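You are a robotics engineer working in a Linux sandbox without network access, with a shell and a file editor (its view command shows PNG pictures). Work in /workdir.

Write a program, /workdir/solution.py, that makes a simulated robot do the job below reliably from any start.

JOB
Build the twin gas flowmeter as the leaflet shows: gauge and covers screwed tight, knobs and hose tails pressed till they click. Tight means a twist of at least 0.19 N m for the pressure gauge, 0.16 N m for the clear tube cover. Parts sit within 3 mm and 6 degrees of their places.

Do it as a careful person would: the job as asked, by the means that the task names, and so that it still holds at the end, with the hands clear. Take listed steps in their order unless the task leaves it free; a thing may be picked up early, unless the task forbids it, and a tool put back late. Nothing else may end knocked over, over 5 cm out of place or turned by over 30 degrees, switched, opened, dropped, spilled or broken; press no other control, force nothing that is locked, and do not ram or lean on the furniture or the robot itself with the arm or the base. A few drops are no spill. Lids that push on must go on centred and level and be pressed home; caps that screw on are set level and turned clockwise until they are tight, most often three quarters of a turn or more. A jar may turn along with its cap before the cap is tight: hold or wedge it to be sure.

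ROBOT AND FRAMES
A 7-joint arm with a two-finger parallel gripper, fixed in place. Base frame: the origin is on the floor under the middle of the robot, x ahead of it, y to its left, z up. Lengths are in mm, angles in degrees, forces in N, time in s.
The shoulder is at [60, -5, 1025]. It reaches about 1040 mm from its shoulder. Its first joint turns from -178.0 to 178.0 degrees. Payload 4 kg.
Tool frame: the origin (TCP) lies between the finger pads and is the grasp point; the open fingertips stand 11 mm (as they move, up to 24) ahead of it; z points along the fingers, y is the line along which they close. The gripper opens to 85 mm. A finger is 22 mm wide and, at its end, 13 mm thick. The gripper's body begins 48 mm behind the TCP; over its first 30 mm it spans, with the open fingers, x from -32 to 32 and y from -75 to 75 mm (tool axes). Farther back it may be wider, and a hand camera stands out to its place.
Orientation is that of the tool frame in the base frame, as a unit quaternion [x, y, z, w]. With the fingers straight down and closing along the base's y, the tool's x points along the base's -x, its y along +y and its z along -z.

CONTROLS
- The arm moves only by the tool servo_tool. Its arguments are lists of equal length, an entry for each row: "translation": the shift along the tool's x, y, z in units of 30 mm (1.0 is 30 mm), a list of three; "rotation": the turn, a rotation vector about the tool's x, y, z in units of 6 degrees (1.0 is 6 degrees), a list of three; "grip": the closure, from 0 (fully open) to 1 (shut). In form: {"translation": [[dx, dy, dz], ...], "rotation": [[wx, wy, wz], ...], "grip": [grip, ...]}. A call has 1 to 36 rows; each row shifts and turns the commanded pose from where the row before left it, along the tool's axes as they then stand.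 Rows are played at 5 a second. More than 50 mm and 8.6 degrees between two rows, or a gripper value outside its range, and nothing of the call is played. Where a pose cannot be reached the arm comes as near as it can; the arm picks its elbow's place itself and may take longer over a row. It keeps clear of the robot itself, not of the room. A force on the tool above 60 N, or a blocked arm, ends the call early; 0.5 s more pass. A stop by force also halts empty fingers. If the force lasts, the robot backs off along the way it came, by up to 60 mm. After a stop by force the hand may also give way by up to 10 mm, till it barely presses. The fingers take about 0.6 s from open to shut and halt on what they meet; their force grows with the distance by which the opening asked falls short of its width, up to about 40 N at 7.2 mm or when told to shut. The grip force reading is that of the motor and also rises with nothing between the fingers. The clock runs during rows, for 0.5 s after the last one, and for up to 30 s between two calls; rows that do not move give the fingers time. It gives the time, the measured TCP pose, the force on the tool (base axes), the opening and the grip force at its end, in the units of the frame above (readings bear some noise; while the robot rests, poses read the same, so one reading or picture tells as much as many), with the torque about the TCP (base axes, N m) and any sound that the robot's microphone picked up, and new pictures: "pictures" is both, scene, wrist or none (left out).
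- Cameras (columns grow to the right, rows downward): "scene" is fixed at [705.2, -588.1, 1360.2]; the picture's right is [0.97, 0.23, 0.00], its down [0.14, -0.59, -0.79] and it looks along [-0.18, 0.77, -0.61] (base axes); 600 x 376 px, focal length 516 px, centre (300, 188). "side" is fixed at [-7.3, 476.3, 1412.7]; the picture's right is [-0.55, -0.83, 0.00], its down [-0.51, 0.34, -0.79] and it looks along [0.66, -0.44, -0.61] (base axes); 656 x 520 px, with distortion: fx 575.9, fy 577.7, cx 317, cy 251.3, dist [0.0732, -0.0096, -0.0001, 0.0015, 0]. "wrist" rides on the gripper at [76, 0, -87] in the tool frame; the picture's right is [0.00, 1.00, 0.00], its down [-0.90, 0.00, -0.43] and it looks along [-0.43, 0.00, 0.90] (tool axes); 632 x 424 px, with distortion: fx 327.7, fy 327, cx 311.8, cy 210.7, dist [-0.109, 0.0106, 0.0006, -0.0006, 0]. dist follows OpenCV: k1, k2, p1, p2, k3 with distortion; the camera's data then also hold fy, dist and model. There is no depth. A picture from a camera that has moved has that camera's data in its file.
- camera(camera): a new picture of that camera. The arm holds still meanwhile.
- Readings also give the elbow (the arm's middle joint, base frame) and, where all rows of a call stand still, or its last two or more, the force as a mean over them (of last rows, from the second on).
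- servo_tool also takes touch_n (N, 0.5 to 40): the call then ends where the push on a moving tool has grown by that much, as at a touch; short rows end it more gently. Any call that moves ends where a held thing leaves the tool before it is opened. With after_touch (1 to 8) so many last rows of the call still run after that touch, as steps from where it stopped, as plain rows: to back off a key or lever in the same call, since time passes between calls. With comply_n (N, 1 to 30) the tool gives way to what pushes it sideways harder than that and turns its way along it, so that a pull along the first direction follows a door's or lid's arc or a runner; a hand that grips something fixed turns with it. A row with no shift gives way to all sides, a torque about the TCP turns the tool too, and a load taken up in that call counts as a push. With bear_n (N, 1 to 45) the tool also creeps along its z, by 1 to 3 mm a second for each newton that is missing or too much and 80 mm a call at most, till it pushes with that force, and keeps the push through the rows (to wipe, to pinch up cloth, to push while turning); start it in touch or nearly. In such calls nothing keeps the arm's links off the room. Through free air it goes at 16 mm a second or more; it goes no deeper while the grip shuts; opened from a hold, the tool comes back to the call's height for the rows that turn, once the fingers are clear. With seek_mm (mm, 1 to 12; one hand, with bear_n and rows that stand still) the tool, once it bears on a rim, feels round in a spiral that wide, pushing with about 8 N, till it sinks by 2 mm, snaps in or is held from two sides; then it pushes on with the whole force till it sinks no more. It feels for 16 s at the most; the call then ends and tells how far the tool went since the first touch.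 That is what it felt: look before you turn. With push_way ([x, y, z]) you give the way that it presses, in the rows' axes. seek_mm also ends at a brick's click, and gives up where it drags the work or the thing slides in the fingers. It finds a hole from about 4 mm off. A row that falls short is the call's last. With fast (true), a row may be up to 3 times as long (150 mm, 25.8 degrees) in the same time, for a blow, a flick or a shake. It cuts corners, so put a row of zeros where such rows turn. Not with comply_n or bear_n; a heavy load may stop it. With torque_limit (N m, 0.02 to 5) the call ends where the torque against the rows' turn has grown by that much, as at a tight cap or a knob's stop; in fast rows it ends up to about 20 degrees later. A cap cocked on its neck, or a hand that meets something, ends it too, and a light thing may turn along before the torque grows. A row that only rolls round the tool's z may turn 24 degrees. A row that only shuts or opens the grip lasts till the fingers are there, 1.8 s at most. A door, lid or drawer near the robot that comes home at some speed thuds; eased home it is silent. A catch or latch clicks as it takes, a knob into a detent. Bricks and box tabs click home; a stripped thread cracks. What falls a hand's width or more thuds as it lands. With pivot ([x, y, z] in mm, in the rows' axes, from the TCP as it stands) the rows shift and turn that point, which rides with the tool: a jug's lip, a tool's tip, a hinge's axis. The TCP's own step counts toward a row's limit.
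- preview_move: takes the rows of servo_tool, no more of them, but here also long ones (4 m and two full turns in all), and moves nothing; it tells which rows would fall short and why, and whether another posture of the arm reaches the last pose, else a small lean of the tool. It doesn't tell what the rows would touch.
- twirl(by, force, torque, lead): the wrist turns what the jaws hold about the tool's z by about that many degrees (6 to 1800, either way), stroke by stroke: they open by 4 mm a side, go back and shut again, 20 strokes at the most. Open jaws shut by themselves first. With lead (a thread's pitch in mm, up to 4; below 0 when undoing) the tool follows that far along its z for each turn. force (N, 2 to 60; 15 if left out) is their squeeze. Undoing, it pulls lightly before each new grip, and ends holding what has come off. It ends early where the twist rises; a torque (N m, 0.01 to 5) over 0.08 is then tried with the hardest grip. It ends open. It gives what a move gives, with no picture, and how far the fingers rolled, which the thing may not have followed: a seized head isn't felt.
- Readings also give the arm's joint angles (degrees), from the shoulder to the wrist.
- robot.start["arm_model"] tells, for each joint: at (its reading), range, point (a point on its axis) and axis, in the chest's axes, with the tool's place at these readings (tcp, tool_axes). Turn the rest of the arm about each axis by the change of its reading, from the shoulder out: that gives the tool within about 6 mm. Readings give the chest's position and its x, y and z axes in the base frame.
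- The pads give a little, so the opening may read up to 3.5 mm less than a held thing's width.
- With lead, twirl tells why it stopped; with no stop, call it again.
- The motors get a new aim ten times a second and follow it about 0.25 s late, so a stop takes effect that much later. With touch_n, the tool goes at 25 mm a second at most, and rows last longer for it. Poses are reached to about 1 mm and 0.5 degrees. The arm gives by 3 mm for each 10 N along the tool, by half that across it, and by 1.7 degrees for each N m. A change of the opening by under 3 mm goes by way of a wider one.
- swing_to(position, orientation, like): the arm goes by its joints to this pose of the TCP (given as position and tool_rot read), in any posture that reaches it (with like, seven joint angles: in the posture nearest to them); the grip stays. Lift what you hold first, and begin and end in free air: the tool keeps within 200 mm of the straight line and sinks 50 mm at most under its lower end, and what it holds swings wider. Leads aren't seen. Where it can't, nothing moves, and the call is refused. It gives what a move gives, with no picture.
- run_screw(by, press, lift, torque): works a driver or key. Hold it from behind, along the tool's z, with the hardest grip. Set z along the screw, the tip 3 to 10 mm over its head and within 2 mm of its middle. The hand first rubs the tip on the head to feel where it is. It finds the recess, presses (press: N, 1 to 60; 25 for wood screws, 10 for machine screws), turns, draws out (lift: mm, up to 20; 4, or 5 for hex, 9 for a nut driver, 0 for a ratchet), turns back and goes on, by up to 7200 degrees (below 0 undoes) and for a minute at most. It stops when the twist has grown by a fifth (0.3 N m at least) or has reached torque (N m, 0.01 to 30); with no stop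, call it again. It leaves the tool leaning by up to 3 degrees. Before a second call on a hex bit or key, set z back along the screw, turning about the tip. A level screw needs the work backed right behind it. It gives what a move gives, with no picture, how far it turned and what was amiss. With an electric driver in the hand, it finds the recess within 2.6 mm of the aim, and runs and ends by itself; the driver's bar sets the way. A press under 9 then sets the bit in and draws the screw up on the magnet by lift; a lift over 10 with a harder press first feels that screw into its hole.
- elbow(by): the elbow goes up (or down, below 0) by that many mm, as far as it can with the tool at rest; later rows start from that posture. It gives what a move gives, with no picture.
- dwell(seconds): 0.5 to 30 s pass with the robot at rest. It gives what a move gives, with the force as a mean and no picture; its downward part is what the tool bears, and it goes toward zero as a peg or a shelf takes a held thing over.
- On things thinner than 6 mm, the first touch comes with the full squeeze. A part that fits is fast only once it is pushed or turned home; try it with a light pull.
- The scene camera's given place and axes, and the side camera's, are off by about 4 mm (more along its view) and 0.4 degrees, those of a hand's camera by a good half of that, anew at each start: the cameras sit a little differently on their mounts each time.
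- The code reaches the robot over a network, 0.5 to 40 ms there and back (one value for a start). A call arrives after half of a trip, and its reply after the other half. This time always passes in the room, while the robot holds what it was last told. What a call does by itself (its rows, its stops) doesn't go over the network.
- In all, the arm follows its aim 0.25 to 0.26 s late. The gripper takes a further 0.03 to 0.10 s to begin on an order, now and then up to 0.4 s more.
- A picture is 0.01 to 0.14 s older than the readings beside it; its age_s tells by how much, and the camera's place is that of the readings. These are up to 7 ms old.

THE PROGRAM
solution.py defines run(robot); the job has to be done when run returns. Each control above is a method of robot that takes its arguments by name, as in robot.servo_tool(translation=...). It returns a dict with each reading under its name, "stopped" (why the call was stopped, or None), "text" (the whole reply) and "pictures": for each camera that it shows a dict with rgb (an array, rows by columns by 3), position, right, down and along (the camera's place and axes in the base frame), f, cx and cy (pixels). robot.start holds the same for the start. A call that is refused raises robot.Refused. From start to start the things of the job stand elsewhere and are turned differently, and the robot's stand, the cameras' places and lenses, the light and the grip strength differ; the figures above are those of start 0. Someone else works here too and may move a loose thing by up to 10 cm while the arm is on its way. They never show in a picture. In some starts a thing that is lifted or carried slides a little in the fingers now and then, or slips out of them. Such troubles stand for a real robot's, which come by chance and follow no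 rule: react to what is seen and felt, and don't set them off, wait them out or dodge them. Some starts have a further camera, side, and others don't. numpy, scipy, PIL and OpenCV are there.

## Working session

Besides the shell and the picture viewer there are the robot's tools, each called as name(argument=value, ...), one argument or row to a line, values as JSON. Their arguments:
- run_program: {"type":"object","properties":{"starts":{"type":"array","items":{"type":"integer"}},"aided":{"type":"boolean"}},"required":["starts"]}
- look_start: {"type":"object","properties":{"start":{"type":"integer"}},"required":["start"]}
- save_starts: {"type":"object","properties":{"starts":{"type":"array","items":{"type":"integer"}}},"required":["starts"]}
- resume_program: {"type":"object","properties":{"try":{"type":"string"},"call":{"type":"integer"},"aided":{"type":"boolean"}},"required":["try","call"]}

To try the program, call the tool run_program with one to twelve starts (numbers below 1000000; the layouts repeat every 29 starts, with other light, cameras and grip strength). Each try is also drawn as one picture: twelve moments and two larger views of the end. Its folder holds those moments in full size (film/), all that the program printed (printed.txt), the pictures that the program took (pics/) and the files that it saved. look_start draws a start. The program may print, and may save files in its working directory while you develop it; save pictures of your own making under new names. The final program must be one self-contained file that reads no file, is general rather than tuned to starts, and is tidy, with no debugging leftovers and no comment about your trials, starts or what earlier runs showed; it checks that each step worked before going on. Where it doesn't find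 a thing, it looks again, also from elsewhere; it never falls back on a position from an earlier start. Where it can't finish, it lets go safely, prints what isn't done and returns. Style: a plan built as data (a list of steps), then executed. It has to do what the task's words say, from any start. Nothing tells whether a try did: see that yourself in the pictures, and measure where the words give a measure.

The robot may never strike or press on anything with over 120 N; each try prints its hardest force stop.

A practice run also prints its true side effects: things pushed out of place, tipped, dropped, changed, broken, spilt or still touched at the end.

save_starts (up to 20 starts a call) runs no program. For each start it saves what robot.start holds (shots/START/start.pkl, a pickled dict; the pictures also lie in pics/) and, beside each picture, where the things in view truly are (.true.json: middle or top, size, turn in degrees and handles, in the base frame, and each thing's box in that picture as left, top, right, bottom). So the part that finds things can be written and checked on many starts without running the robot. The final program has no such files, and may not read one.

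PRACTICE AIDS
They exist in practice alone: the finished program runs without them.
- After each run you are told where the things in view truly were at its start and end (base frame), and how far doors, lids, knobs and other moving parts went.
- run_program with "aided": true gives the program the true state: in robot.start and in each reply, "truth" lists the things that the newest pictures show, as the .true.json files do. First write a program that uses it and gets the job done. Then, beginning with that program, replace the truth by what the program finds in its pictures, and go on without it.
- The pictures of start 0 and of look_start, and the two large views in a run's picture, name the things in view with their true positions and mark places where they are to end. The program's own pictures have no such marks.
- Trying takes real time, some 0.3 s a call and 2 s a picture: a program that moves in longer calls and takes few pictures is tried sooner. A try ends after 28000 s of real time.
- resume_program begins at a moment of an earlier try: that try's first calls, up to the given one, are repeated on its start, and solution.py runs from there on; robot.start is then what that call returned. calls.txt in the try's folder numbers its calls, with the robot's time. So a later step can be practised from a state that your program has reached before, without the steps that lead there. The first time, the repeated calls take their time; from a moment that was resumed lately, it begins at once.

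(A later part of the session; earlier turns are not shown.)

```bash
                                                  for z in np.arange(high, -1, -high / 4)]))

    def take(self, part, plan):
        """Looks at a part, plans with `plan` how to move it, and closes the fingers on it."""
        arm, transfer = self.arm, plan()
        if transfer:
            self.sight(part, transfer.pick.R)
            transfer = plan()
        if not transfer:
            return None
        pick = transfer.pick
        arm.travel(pick.raised(part.kind.height + 12 if part.kind.height < 30 else 35), Obstacles(self.bench),
                   opening=transfer.opening)
        if not arm.glide(np.zeros(3), pick.p, (15, 6, 2, 0), 5):
            raise Setback(f"the fingers met something beside the {part.kind.name}")
        arm.set_fingers(0)
        if not -3.5 < arm.gap - transfer.width < 3:
            arm.set_fingers(transfer.opening)
            self.bench.parts.remove(part)
            raise Setback(f"the fingers did not close on the {part.kind.name}")
        axis = unit(arm.pose.R.T @ part.axis * [1, 0, 1])
        middle = arm.pose.to_local(part.at(part.kind.mark)) * [1, 0, 1]
        self.held = Part(part.kind, Pose(middle - part.kind.mark * axis, frame_along(axis)))
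        self.bench.parts.remove(part)
        arm.shift((8 + part.kind.sunk) * UP, 6)
        return transfer

    def carry(self, goal):
        self.arm.travel(goal, Obstacles(self.bench), self.load_points())
        self.check_hold()

    def check_hold(self):
        if self.arm.gap < 0.6 * held_stretch(self.held.kind, True)[1]:
            raise Setback(f"the {self.held.kind.name} slipped out of the fingers")
        view = self.arm.look()
        self.measure_hold(view)

    def measure_hold(self, view):
        pass

    def let_go(self, width):
        """Opens the fingers round the held part, which then belongs to the bench again."""
        arm, held = self.arm, self.held
        arm.set_fingers(width + RELEASE_PLAY)
        part = Part(held.kind, Pose(arm.pose.to_world(held.pose.p), arm.pose.R @ held.pose.R))
        self.held = None
        arm.shift(30 * UP, 8)
        self.bench.parts.append(part)
        return part

    def turn_over(self, part):
        """Puts a part down elsewhere: upright if that can be done, else on its side in a handier direction."""
        for slants in ((0,), (90, -90)):
            transfer = self.take(part, lambda: plan_turning(self.bench, part, slants))
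            if transfer:
                break
        else:
            raise Setback(f"the {part.kind.name} cannot be reached")
        self.carry(transfer.place.raised(20))
        self.arm.glide(np.zeros(3), transfer.place.p, (5, -3), 2)
        part = self.let_go(transfer.width + 6)
        if not self.study(part):
            self.bench.parts.remove(part)
            raise Setback(f"the {part.kind.name} did not stay where it was put")
        return part

    def bring(self, kind, side):
        """Takes a loose part of a kind, standing it up first if need be, and holds it over its seat."""
        bench = self.bench
        self.find_missing()
        if not bench.loose(kind):
            raise Setback(f"no loose {kind.name} is in sight")
        part = max(bench.loose(kind), key=lambda p: p.upright * 500 + norm(p.pose.p - bench.seat(kind, -side))
                   - norm(p.pose.p - bench.seat(kind, side)))
        for _ in range(5):
            transfer = self.take(part, lambda: plan_fitting(bench, part, side)) if part.upright else None
            if transfer:
                break
            part = self.turn_over(part)
        else:
            raise Setback(f"the {kind.name} cannot be brought to the block")
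        mouth = self.mouth(kind, side)
        over = mouth + (approach_height(kind) - kind.travel) * UP
        self.carry(self.presenting(over, transfer.place))
        return transfer, mouth

    def presenting(self, foot, like):
        """The pose, turned like another, that has the held part upright with its foot at `foot`."""
        axis = self.held.axis
        return holding(foot, bearing(like.R[:, 1]) + 90, np.degrees(np.arctan2(axis[0], -axis[2])), self.held.pose.p)

    def mouth(self, kind, side):
        """Where a part's foot first meets its seat."""
        mouth = self.bench.seat(kind, side) + kind.travel * UP
        if kind in (FLOAT, STOPPER):
            tube = next(part for part in self.bench.parts if part.kind is TUBE and part.side == side)
            mouth[:2] = tube.at(TUBE.height)[:2]
        return mouth

    def foot(self):
        return self.arm.pose.to_world(self.held.pose.p)

    def enter(self, mouth, depth, touch):
        """Lowers the held part into its seat by `depth`, feeling round if it lands on the rim."""
        arm = self.arm
        ring = [radius * heading(azimuth) for radius, step in ((1.0, 60), (2.0, 40)) for azimuth in range(0, 360, step)]
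        heights = (9, 6, 3.5, 1.5)
        for offset in [np.zeros(3)] + ring:
            if arm.glide(self.held.pose.p, mouth + offset, heights, touch):
                arm.shift((mouth[2] - depth - self.foot()[2]) * UP, 2, touch_n=touch)
            if self.foot()[2] < mouth[2] - min(3, depth - 1.5):
                return
            arm.shift(4 * UP, 4)
            heights = (3, 1.5)
        raise Setback(f"the {self.held.kind.name} does not go in")

    def confirm(self, part, side):
        """Looks whether a part sits in its place, and notes it as fitted."""
        kind, bench = part.kind, self.bench
        part.pose = Pose(bench.seat(kind, side), np.eye(3))
        view = self.look_at(part.at(kind.mark), self.arm.pose.R, subject=part, slant=22)
        if kind is TUBE:
            second = self.look_at(part.at(kind.mark), self.arm.pose.R, subject=part, unlike=view.tool)
        part.side = side

    def push_in(self, kind, side):
        """Presses a part into or onto its seat."""
        arm = self.arm
        transfer, mouth = self.bring(kind, side)
        arm.sounds.clear()
        self.enter(mouth, kind.travel + 3, 4)
        arm.shift((mouth[2] - kind.travel - 10 - self.foot()[2]) * UP, 2, touch_n=11)
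        self.confirm(self.let_go(kind.width), side)

    def drop_in(self, kind, side):
        """Sets a float into the mouth of its tube and lets it slide down."""
        transfer, mouth = self.bring(kind, side)
        self.enter(mouth, kind.pad_floor - 1.5, 2.5)
        self.confirm(self.let_go(kind.width), side)

    def screw_on(self, kind, side):
        """Sets a part on its thread and turns it clockwise, stroke by stroke, until it is tight."""
        arm = self.arm
        transfer, mouth = self.bring(kind, side)
        coarse = np.arange(approach_height(kind) - kind.travel - 25, 12, -25)
        if arm.glide(self.held.pose.p, mouth, [*coarse, 10, 7, 4.5, 2], 3):
            arm.shift(-8 * UP, 2, touch_n=3)
        low, high = transfer.sweep
        angle, turned = 0, 0
        start = self.presenting(lifted(mouth[:2], self.foot()[2]), transfer.place)
        while turned < 360 * (kind.travel / PITCH + 3):
            arm.shift(-1.5 * UP, 2)
            swept = np.linspace(0, angle - low, 2 + int((angle - low) / 7))[1:]
            if not arm.follow([arm.pose.turned(-a, mouth).raised(-PITCH * a / 360) for a in swept], torque_limit=0.12):
                if self.tighten(mouth):
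                    break
            done = angle - (bearing(arm.pose.R[:, 1]) - bearing(start.R[:, 1]) - low + 90) % 360 - low + 90
            turned, angle = turned + done, angle - done
            self.ease_off()
            arm.set_fingers(kind.width + RELEASE_PLAY + 2)
            level = start.raised(-min(PITCH * turned / 360, kind.travel))
            back = [level.turned(a, mouth) for a in np.linspace(angle, high, 2 + int((high - angle) / 7.5))]
            arm.follow(back)
            arm.move(back[-1])
            arm.set_fingers(0)
            angle = high
        else:
            raise Setback(f"the {kind.name} does not get tight")
        self.confirm(self.let_go(kind.width), side)

    def ease_off(self):
        pass

    def tighten(self, centre):
        """Creeps on clockwise; tells whether the torque has stayed well above what counts as tight."""
        arm, twist, firm = self.arm, self.held.kind.twist, 0
        for _ in range(14):
            arm.move(arm.pose.turned(-1.5, centre), rest=2)
            torque = arm.torque[2] + np.cross(arm.pose.p - centre, arm.force)[2] / 1000
            firm = firm + 1 if torque > twist + 0.08 else 0
            if firm >= 3 or torque > 2.6 * twist:
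                return True
        return False

    def stand_clear(self):
        self.arm.move(within_reach(self.arm.pose.raised(max(0, TABLE + 300 - self.arm.pose.p[2]))))


@dataclass(frozen=True)
class Step:
    words: str
    action: callable
    kind: Kind = None
    side: int = 1


PLAN = [Step("find the block and the parts", Job.survey),
        Step("screw the pressure gauge tight", Job.screw_on, GAUGE)] + [
    Step(words.format(which), action, kind, side)
    for words, action, kind in (("press the {} valve knob till it clicks", Job.push_in, KNOB),
                                ("press the {} hose tail till it clicks", Job.push_in, TAIL),
                                ("seat the {} seal cup", Job.push_in, CUP),
                                ("stand the {} scale tube in its cup", Job.push_in, TUBE),
                                ("drop the {} float into its tube", Job.drop_in, FLOAT),
                                ("put the stopper on the {} tube", Job.push_in, STOPPER),
                                ("screw the {} tube cover tight", Job.screw_on, COVER))
    for which, side in (("left", -1), ("right", 1))]


def run(robot):
    job = Job(robot)
    for step in PLAN:
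        for attempt in range(3):
            try:
                step.action(job, step.kind, step.side)
                break
            except Setback as setback:
                print(f"{step.words}: {setback}")
                job.held = None
                job.stand_clear()
        else:
            return
    job.stand_clear()
E
cat > hook.py <<'E'

# ---- dev hook
import pickle as _pk, time as _tm, traceback as _tb
np.set_printoptions(suppress=True,linewidth=220,precision=2)
_LOG=[]; _S=dict(truth=[],tag='',depth=0,f=open('log.txt','w'),t=0,n=0)
_NAMES={'rubber seal cup':CUP,'scale tube':TUBE,'red float':FLOAT,'white tube stopper':STOPPER,'pressure gauge':GAUGE,'clear tube cover':COVER,'green valve knob':KNOB,'brass hose tail':TAIL}
def _say(*a): print('%6.0f #%d'%(_S['t'],_S['n']),' '*_S['depth'],*a,file=_S['f'],flush=True)
def _ser(p): return (p.kind.name,p.pose.p,p.pose.R,p.side)
def _true(kind,mid):
    C=[t for t in _S['truth'] if _NAMES.get(t['name']) is kind]
    if not C: return ''
    t=min(C,key=lambda t:norm(mid-t['centre'])); return 'err %s tilt %s'%((mid-t['centre']).round(1),t['tilt'])
def _fmt(x):
    if isinstance(x,Part): return '<%s %s ax%s %s>'%(x.kind.name,x.pose.p.round(1),x.axis.round(2),_true(x.kind,x.middle))
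    if isinstance(x,Kind): return x.name
    if isinstance(x,Pose): return 'P%s az%.0f t%.0f'%(x.p.round(1),bearing(x.R[:,1])+90,np.degrees(np.arcsin(x.R[2,0])))
    if isinstance(x,Transfer): return 'T(%s -> %s open %s sweep %s)'%(_fmt(x.pick),_fmt(x.place),x.opening,np.array(x.sweep))
    if isinstance(x,(tuple,list)): return '['+' '.join(_fmt(y) for y in x[:6])+']'
    if isinstance(x,(np.ndarray,float)): return str(np.round(x,2)) if np.size(x)<8 else '..'
    if isinstance(x,(int,str,bool,np.bool_)) or x is None: return str(x)
    return '.'
def _wrap(owner,name,after=None):
    f=owner[name] if isinstance(owner,dict) else getattr(owner,name)
    def g(*a,**k):
        old=_S['tag']; _S['tag']=old+'/'+name; _S['depth']+=1; t=_tm.process_time()
        try:
            r=f(*a,**k); _say(name,' '.join(s for s in map(_fmt,a) if s!='.'),'=>',_fmt(r),after(*a) if after else '','(%.0fs)'%(_tm.process_time()-t)); return r
        except Setback as e: _say(name,'SETBACK',e); raise
        finally: _S['tag']=old; _S['depth']-=1
    if isinstance(owner,dict): owner[name]=g
    else: setattr(owner,name,g)
    return g
class _Spy:
    def __init__(s,r): s.r=r; s.start=r.start; s.Refused=r.Refused
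    def __getattr__(s,n):
        def f(**k):
            o=getattr(s.r,n)(**k); _S['n']+=1; _S['t']=o.get('t',_S['t'])
            if n=='camera':
                T=o.get('truth') or []; _S['truth']=T['things'] if isinstance(T,dict) else T; j=_S['job']; a=j.arm
                d=dict(o['pictures']['wrist']); d.update(p=a.pose.p,R=a.pose.R,gap=a.gap,truth=_S['truth'],name=_S['tag'],mount=a.optics.mount.copy(),n=_S['n'],
                    held=j.held and _ser(j.held),parts=[_ser(p) for p in j.bench.parts],block=j.bench.block and (j.bench.block.p,j.bench.block.R)); _LOG.append(d)
            elif n!='servo_tool' or o['stopped'] or o.get('heard') or any(w in _S['tag'] for w in('enter','tighten')) or _S['tag'].endswith(('screw_on','push_in','screw_on/glide')):
                j=_S['job']; P=Pose(np.array(o['position']),Rotation.from_quat(o['tool_rot']).as_matrix())
                _say('  .',n[:5],'foot' if j.held else 'tcp',(P.to_world(j.held.pose.p) if j.held else P.p).round(1),'az%.0f'%(bearing(P.R[:,1])+90),'F',o['contact_force'],'Tz',o['ft_torque'][2],'gap',o['finger_gap'],'q',np.array(o['joint angles'])[[2,4,5,6]].astype(int),o.get('heard') or '',(o['stopped'] or '')[:70])
            return o
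        return f
_init=Job.__init__
def _i(s,r): _S['job']=s; _init(s,r)
Job.__init__=_i
def _cal(j,*a):
    T=[t for d in _LOG for t in d['truth'] if t['name']=='gas block']; b=j.bench.block
    return 'mount %s'%j.arm.optics.mount+(' err %s'%(b.p+4.5*b.R[:,1]-T[0]['centre'])[:2] if T else '')
_after=dict(calibrate=_cal,find_missing=lambda j,*a:'missing %s'%[k.name for k in j.bench.missing()],check_hold=lambda j,*a:j.held and _true(j.held.kind,j.arm.pose.to_world(j.held.middle)),enter=lambda j,m,*a:'foot-mouth %s'%(j.foot()-m))
_new={}
for _n in [n for n,f in vars(Job).items() if callable(f) and n[0]!='_' and n not in('foot','load_points','presenting','mouth','look_at','ease_off','carry')]: _f=getattr(Job,_n); _new[_f]=_wrap(Job,_n,_after.get(_n))
for _n in ('plan_fitting','plan_turning'): _wrap(globals(),_n)
PLAN=[Step(s.words,_new[s.action],s.kind,s.side) for s in PLAN]
_run=run
def run(robot):
    try: _run(_Spy(robot))
    except Exception: print(_tb.format_exc()[-900:]); _say(_tb.format_exc())
    finally: _pk.dump(_LOG,open('log.pkl','wb'))
E
cat > build.sh <<'E'
#!/bin/bash
cd /workdir/dev; cat src/*.py > ../solution.py; [ "$1" = final ] || cat hook.py >> ../solution.py; [ -n "$2" ] && echo "$2" >> ../solution.py; python -m py_compile ../solution.py; rm -rf ../__pycache__
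E
chmod +x build.sh
cat > /tmp/t4.py <<'E'
import sys; sys.path.insert(0,'/workdir/dev')
from lib import *
from truth import truth
def f(x): return 'az%.0f t%.0f'%((bearing(x.R[:,1])+90-bearing(x.p-SHOULDER)+180)%360-180,np.degrees(np.arcsin(x.R[2,0])))
def bench_of(s):
    T=truth(s); tu=[t for t in T if 'scale' in t['name']]; R=turn('z',tu[0]['yaw']); c=lifted(np.mean([t['centre'][:2] for t in tu],0),740.)-98*R[:,1]
    b=Bench(true_block(T),(Pose(c,R),np.array([135,130.])))
    for t in T:
        if t['name'] in NAMES:
            k=NAMES[t['name']]; ax=UP if t['tilt']==0 else -UP if t['tilt']>150 else heading(t['yaw']+LY); xy=np.array(t['centre'][:2])
            b.parts.append(Part(k,resting(k,ax,xy,b.ground(xy)-k.sunk,k.height/2)))
    b.firm=[p.pose.p for p in b.parts]+[pose.to_world([sx*x,sy*y,0]) for pose,x,y,_ in b.slabs() for sx,sy in product((1,-1),(1,-1))]
    n=-R[:,1]*cos(30)+UP*.5; al=unit(np.cross(UP,n)); b.leaflet=(Pose(c+R[:,1]*150+R[:,0]*120,np.array([al,np.cross(n,al),n]).T),230) if s in(5,18) else None
    return b
LY=0
if __name__=='__main__':
  for s in map(int,sys.argv[1:]):
    b=bench_of(s); o=[]; t=time.time()
    for st in PLAN[1:]:
        p=b.loose(st.kind)[0]
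        while not p.upright:
            tr=plan_turning(b,p,(0,)) or plan_turning(b,p,(90,-90))
            if not tr: o.append('TURN FAIL'); break
            h=Pose(tr.pick.to_local(p.pose.p),tr.pick.R.T@p.pose.R); p.pose=Pose(tr.place.to_world(h.p),tr.place.R@h.R); o.append('turn(%s>%s %s)'%(f(tr.pick),f(tr.place),p.pose.p.round()))
        tr=plan_fitting(b,p,st.side)
        o.append(st.kind.name[-5:]+(':FAIL' if not tr else ':%s%s%s'%(f(tr.place)[f(tr.place).index('t'):],'n' if tr.opening<tr.width+10 else '',' sw%d'%(tr.sweep[1]-tr.sweep[0]) if st.kind.twist else '')))
        p.pose=Pose(b.seat(st.kind,st.side),np.eye(3)); p.side=st.side
    print(s,'r%.0f'%norm((b.block.p-SHOULDER)[:2]),' '.join(o),round(time.time()-t),flush=True)
E
python /tmp/t4.py 0 4 5 6 7 16 > /tmp/o1 2>&1 & python /tmp/t4.py 25 18 28 2 9 1 >/tmp/o2 2>&1; wait; cat /tmp/o1 /tmp/o2
```

```text
0 r614 gauge:t0 sw300  knob:t0  knob:t0  tail:t0  tail:t15 l cup:t25 l cup:t0  tube:t5  tube:t0 float:t5 float:t0 opper:t5 opper:t10 cover:t10 sw240 cover:t0 sw300 11
4 r594 gauge:t0 sw300  knob:t0  knob:t0  tail:t0  tail:t10 l cup:t0 l cup:t0  tube:t0  tube:t0 float:t0 float:t5 opper:t0 TURN FAIL opper:t0 cover:t0 sw300 cover:t10 sw300 9
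5 r649 gauge:t0 sw300  knob:t0  knob:t5  tail:t0  tail:t10 l cup:t5 l cup:t10  tube:t0  tube:t10 float:t0 float:FAIL TURN FAIL opper:t0 opper:t10 cover:t0 sw300 cover:t15 sw160 12
6 r659 gauge:t0 sw300  knob:t5  knob:t5  tail:t15  tail:t10 l cup:t10 l cup:t0  tube:t15  tube:t0 float:t15 float:t0 TURN FAIL opper:t10 opper:t10 cover:t20 sw140 cover:t0 sw300 12
7 r782 gauge:t30 sw120  knob:t25  knob:t20  tail:t10  tail:t35 l cup:t10 l cup:t30  tube:t10  tube:t30 float:t10 float:t35 TURN FAIL opper:FAIL opper:t35 cover:t15 sw140 cover:t35 sw80 10
16 r772 gauge:t20 sw120  knob:t25  knob:t20  tail:t30  tail:t20 l cup:t20 l cup:t10  tube:t25  tube:t15 float:t25 float:t10 opper:t25 TURN FAIL opper:t15 cover:t30 sw100 cover:t20 sw140 13
25 r835 gauge:t30 sw80  knob:t30  knob:t40  tail:t40  tail:t20 l cup:t35 l cup:t20  tube:t60  tube:t20 float:t40 float:t20 opper:t40 opper:t20 cover:t45 sw60 cover:t30 sw120 13
18 r695 gauge:t5 sw260  knob:t0  knob:FAIL  tail:FAIL  tail:t20 l cup:t0 l cup:t15  tube:t5  tube:t20 float:t5n float:t15 opper:t0 opper:t20 cover:t5 sw300 cover:t25 sw120 15
28 r585 gauge:t0 sw300  knob:t0  knob:t0  tail:t0  tail:t5 l cup:t0 l cup:t0  tube:t0  tube:t0 float:t0 float:t0 TURN FAIL opper:t0 opper:t5 cover:t0 sw300 cover:t0 sw310 10
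2 r554 gauge:t0 sw300  knob:t0  knob:t0  tail:t0  tail:t0 l cup:t0 l cup:t0  tube:t0  tube:t5 float:t0 float:t25 opper:t0 opper:t10 cover:t0 sw300 cover:t5 sw300 8
9 r763 gauge:t20 sw100  knob:t25  knob:t10  tail:t25  tail:t10 l cup:t30 l cup:t10  tube:t25  tube:t15 float:FAIL float:t15 opper:t30 opper:t15 cover:t40 sw100 cover:t25 sw140 15
1 r753 gauge:t20 sw120  knob:t15  knob:t10  tail:t25  tail:t5 l cup:t30 l cup:t10  tube:t25  tube:t10 float:t30 float:t10 opper:t30 opper:t10 cover:t35 sw100 cover:t15 sw160 15
```

```bash
cd /workdir; ls; ls dev dev/src; wc -l dev/src/*.py dev/hook.py dev/lib.py; cat dev/build.sh; cat dev/src/a_head.py dev/src/b_geom.py dev/src/c_parts.py
```

```text
dev
pics
runs
shots
solution.py
start0
v
dev:
__pycache__
ba.py
base.py
base2.py
build.sh
cam.py
col.py
collect1.py
hook.py
lib.py
mont.py
src
truth.py

dev/src:
a_head.py
b_geom.py
c_parts.py
d_view.py
e_bench.py
f_plan.py
g_arm.py
h_job.py
   21 dev/src/a_head.py
  146 dev/src/b_geom.py
   92 dev/src/c_parts.py
  269 dev/src/d_view.py
  232 dev/src/e_bench.py
  221 dev/src/f_plan.py
   94 dev/src/g_arm.py
  350 dev/src/h_job.py
   62 dev/hook.py
   24 dev/lib.py
 1511 total
#!/bin/bash
cd /workdir/dev; cat src/*.py > ../solution.py; [ "$1" = final ] || cat hook.py >> ../solution.py; [ -n "$2" ] && echo "$2" >> ../solution.py; python -m py_compile ../solution.py; rm -rf ../__pycache__
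"""Builds the twin gas flowmeter from its loose parts, by hand camera and touch.

Lengths are in mm, angles in degrees, forces in N and torques in N m.
"""
from dataclasses import dataclass, field
from functools import cached_property, lru_cache
from itertools import combinations, product

import cv2
import numpy as np
from scipy import ndimage
from scipy.optimize import least_squares
from scipy.spatial.transform import Rotation

UP = np.array([0.0, 0.0, 1.0])


class Setback(Exception):
    """Something did not work out; the step may be tried again."""


# ---------------------------------------------------------------- geometry

def sin(angle):
    return np.sin(np.radians(angle))


def cos(angle):
    return np.cos(np.radians(angle))


def norm(v):
    return np.linalg.norm(v, axis=-1)


def unit(v):
    return v / np.maximum(norm(v), 1e-9)[..., None]


def bearing(v):
    return np.degrees(np.arctan2(v[..., 1], v[..., 0]))


def heading(azimuth, elevation=0.0):
    return np.array([cos(azimuth) * cos(elevation), sin(azimuth) * cos(elevation), sin(elevation)])


def turn(axes, *angles):
    return Rotation.from_euler(axes, angles if len(angles) > 1 else angles[0], degrees=True).as_matrix()


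def spin(vector):
    return Rotation.from_rotvec(vector, degrees=True).as_matrix()


def spin_of(matrix):
    return Rotation.from_matrix(matrix).as_rotvec(degrees=True)


def attitude(azimuth, tilt):
    """Tool axes with the camera on the side `azimuth` and the fingers leaning that way by `tilt`."""
    return turn("ZY", azimuth, -tilt) @ np.diag([1.0, -1.0, -1.0])


@dataclass(frozen=True, eq=False)
class Pose:
    p: np.ndarray
    R: np.ndarray

    def shifted(self, by):
        return Pose(self.p + by, self.R)

    def raised(self, by):
        return self.shifted(by * UP)

    def turned(self, angle, centre):
        """This pose after a turn about the vertical through `centre`."""
        about = turn("z", angle)
        return Pose(centre + about @ (self.p - centre), about @ self.R)

    def to_world(self, points):
        return np.asarray(points) @ self.R.T + self.p

    def to_local(self, points):
        return (np.asarray(points) - self.p) @ self.R


# ---------------------------------------------------------------- the robot's build

SHOULDER = np.array([60.0, 0.0, 1025.0])
UPPER_ARM, FOREARM, HAND_LENGTH = 420.8, 314.4, 309.5
REACH = 722.0
FULL_GAP = 85.0
PAD_HALF_WIDTH, PAD_LENGTH = 11.0, 37.0
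CAMERA_AT = np.array([76.0, 0.0, -87.0])
CAMERA_AXES = np.array([[0.0, 1.0, 0.0], [-0.9022, 0.0, -0.4312], [-0.4312, 0.0, 0.9022]]).T
FLANGE = np.diag([-1.0, -1.0, 1.0])


def wrist_of(pose):
    return pose.p - HAND_LENGTH * pose.R[:, 2] - SHOULDER


def joints_for(pose):
    """Joint angles for a pose, with the elbow straight up."""
    wrist = wrist_of(pose)
    bend = (wrist @ wrist - UPPER_ARM ** 2 - FOREARM ** 2) / (2 * UPPER_ARM * FOREARM)
    q4 = np.degrees(np.arccos(np.clip(bend, -1, 1)))
    q2 = np.degrees(np.arctan2(norm(wrist[:2]), wrist[2])
                    - np.arctan2(FOREARM * sin(q4), UPPER_ARM + FOREARM * cos(q4)))
    q1 = bearing(wrist)
    m = turn("ZY", q1, q2 + q4).T @ pose.R @ FLANGE
    q5, q6, q7 = np.degrees([-np.arctan2(m[1, 2], m[0, 2]), np.arccos(np.clip(m[2, 2], -1, 1)),
                             -np.arctan2(m[2, 1], -m[2, 0])])
    return np.array([q1, q2, 0.0, q4, q5, q6, q7])


def pose_for(q):
    forearm = turn("ZY", q[0], q[1] + q[3])
    R = forearm @ turn("ZYZ", -q[4], q[5], -q[6]) @ FLANGE
    upper = turn("ZY", q[0], q[1])[:, 2]
    return Pose(SHOULDER + UPPER_ARM * upper + FOREARM * forearm[:, 2] + HAND_LENGTH * R[:, 2], R)


def ease(pose):
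    """Roughly how many degrees a pose is from the arm's limits and its straight wrist."""
    q = joints_for(pose)
    return min((REACH - norm(wrist_of(pose))) / 2, 138 - q[3], 140 - abs(q[4]), q[5] - 16, 110 - q[5],
               160 - abs(q[6]))


def within_reach(pose):
    """The pose, drawn in towards the shoulder if the arm is too short for it."""
    wrist = wrist_of(pose)
    excess = norm(wrist[:2]) - np.sqrt(max((REACH + 3) ** 2 - wrist[2] ** 2, 0.0))
    return pose.shifted(-max(excess, 0.0) * heading(bearing(wrist)))


def fingertip(gap):
    """How far the fingertips stand ahead of the TCP."""
    return np.sqrt(57.0 ** 2 - (gap / 2 - 6.3) ** 2) - 33.0


def box_surface(low, high, spacing):
    lines = [np.linspace(a, b, int(np.ceil((b - a) / spacing)) + 1) for a, b in zip(low, high)]
    grid = np.stack(np.meshgrid(*lines), -1).reshape(-1, 3)
    return grid[(np.isclose(grid, low) | np.isclose(grid, high)).any(1)]


def finger_boxes(gap):
    """Corners of the boxes round one finger and its links, on the +y side."""
    tip, inner = fingertip(gap), gap / 2
    return [((-PAD_HALF_WIDTH, inner, tip - 38), (PAD_HALF_WIDTH, inner + 13, tip)),
            ((-20, inner, tip - 62), (20, inner + 31, tip - 38)),
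            ((-16, 45, -100), (16, 76, -25))]


@lru_cache(None)
def hand_points(gap):
    """Points on the hand's surface, in the tool frame."""
    finger = np.vstack([box_surface(*box, step) for box, step in zip(finger_boxes(gap), (5, 9, 13))])
    body = [((-32, -45, -78), (32, 45, -48)), ((-42, -42, -310), (42, 42, -78)),
            ((-57, -22, -125), (-35, 22, -70)), ((35, -28, -125), (100, 28, -75)),
            ((35, -46, -175), (82, 46, -115))]
    return np.vstack([finger, finger * [1, -1, 1]] + [box_surface(*box, 18) for box in body])


# ---------------------------------------------------------------- the kit

TABLE = 740.0
TRAY_HEIGHT = 20.0


@dataclass(frozen=True, eq=False)
class Kind:
    """A round part; heights count from its foot along its axis."""
    name: str
    body: tuple             # cylinders: radius, from, to
    rings: tuple            # further circles that show: radius, height
    colour: str
    mark: float             # height at which that colour shows best
    band: tuple             # the stretch that the pads may hold
    width: float            # gap of the fingers on it
    seat: tuple             # where its foot ends up, in the block's frame (mirrored in x for the twin)
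    travel: float           # how far it slides or screws from first contact to its seat
    pad_floor: float        # the pads stay above this height, clear of the seat
    clear: bool = False
    sunk: float = 0.0       # how deep it stands in the tray
    twist: float = 0.0      # torque that counts as tight

    @property
    def height(self):
        return self.body[-1][2]

    @property
    def radius(self):
        return max(r for r, _, _ in self.body)

    @property
    def count(self):
        return 2 if self.seat[0] else 1


GAUGE = Kind("pressure gauge", ((8, 0, 12), (21, 12, 31)), ((19.3, 32),), "white", 32,
             (12, 30), 42, (0, 18, 47), 6.5, 13, twist=0.19)
KNOB = Kind("valve knob", ((10.6, 0, 18),), (), "green", 15, (0, 18), 22, (25, -27, 45), 11, 3)
TAIL = Kind("hose tail", ((5, 0, 12), (7.8, 12, 22), (4.4, 22, 41)), ((2.4, 41),), "brass", 20,
            (23, 40), 10, (70, -27, 41), 10, 23)
CUP = Kind("seal cup", ((11.4, 0, 19),), ((8.3, 19),), "red", 15, (0, 19), 23, (62, 18, 38.5), 9.5, 10)
TUBE = Kind("scale tube", ((8, 18, 80),), ((8, 73),), "cyan", 50, (45, 80), 16, (62, 18, 43), 14.5, 56,
            clear=True, sunk=16)
FLOAT = Kind("float", ((4.9, 0, 17.8),), (), "red", 12, (0, 18), 10, (62, 18, 63), 60, 7.5)
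STOPPER = Kind("stopper", ((5.4, 0, 8), (10.4, 8, 19.6)), (), "white", 19, (8, 19), 21, (62, 18, 115), 8, 9)
COVER = Kind("tube cover", ((19.5, 0, 12), (18, 12, 97), (18.6, 97, 103)), (), "dark", 103,
             (65, 103), 36, (62, 18, 37.5), 7.5, 78, clear=True, twist=0.16)
KINDS = (GAUGE, KNOB, TAIL, CUP, TUBE, FLOAT, STOPPER, COVER)

# The block, in its own frame on the table: slabs (half length, half width, top) and posts (x, y, radius, top).
BLOCK_SLABS = ((110.2, 60.1, 11.2), (90.0, 44.9, 37.8))
BLOCK_POSTS = ((0, 18, 9, 54), (0, 58, 12, 34)) + tuple(
    (side * x, y, r, top) for side in (1, -1)
    for x, y, r, top in ((62, 18, 15, 48), (70, -27, 9, 51), (25, -27, 8.5, 45), (25, -27, 3, 56)))
# Its circles: x, y, radius, height, and +1 for an outer rim or -1 for a hole.
BLOCK_RINGS = tuple((side * x, y, r, z, way) for side in (1, -1) for x, y, r, z, way in (
    (62, 18, 14.2, 48.7, 1), (62, 18, 1.8, 39, -1), (70, -27, 8.7, 51.1, 1), (70, -27, 5.2, 51.1, -1)))


@dataclass(eq=False)
class Part:
    kind: Kind
    pose: Pose              # origin at the foot, z along the axis
    side: int = 0           # the side of the block on which it is fitted; 0 while it is loose

    @property
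    def axis(self):
        return self.pose.R[:, 2]

    @property
    def middle(self):
        return self.at(self.kind.height / 2)

    @property
    def upright(self):
        return self.axis[2] > 0.9

    def at(self, height):
        return self.pose.p + height * self.axis


def frame_along(axis):
    return turn("ZY", bearing(axis), np.degrees(np.arccos(np.clip(axis[2], -1, 1))))


def resting(kind, axis, xy, ground, height):
    """Pose of a part that rests on the ground with its axis at `height` over `xy`."""
    rise = 0.0 if axis[2] > 0.5 else kind.height if axis[2] < -0.5 else kind.radius
    return Pose(np.array([*(xy - height * axis[:2]), ground + rise]), frame_along(axis))
```

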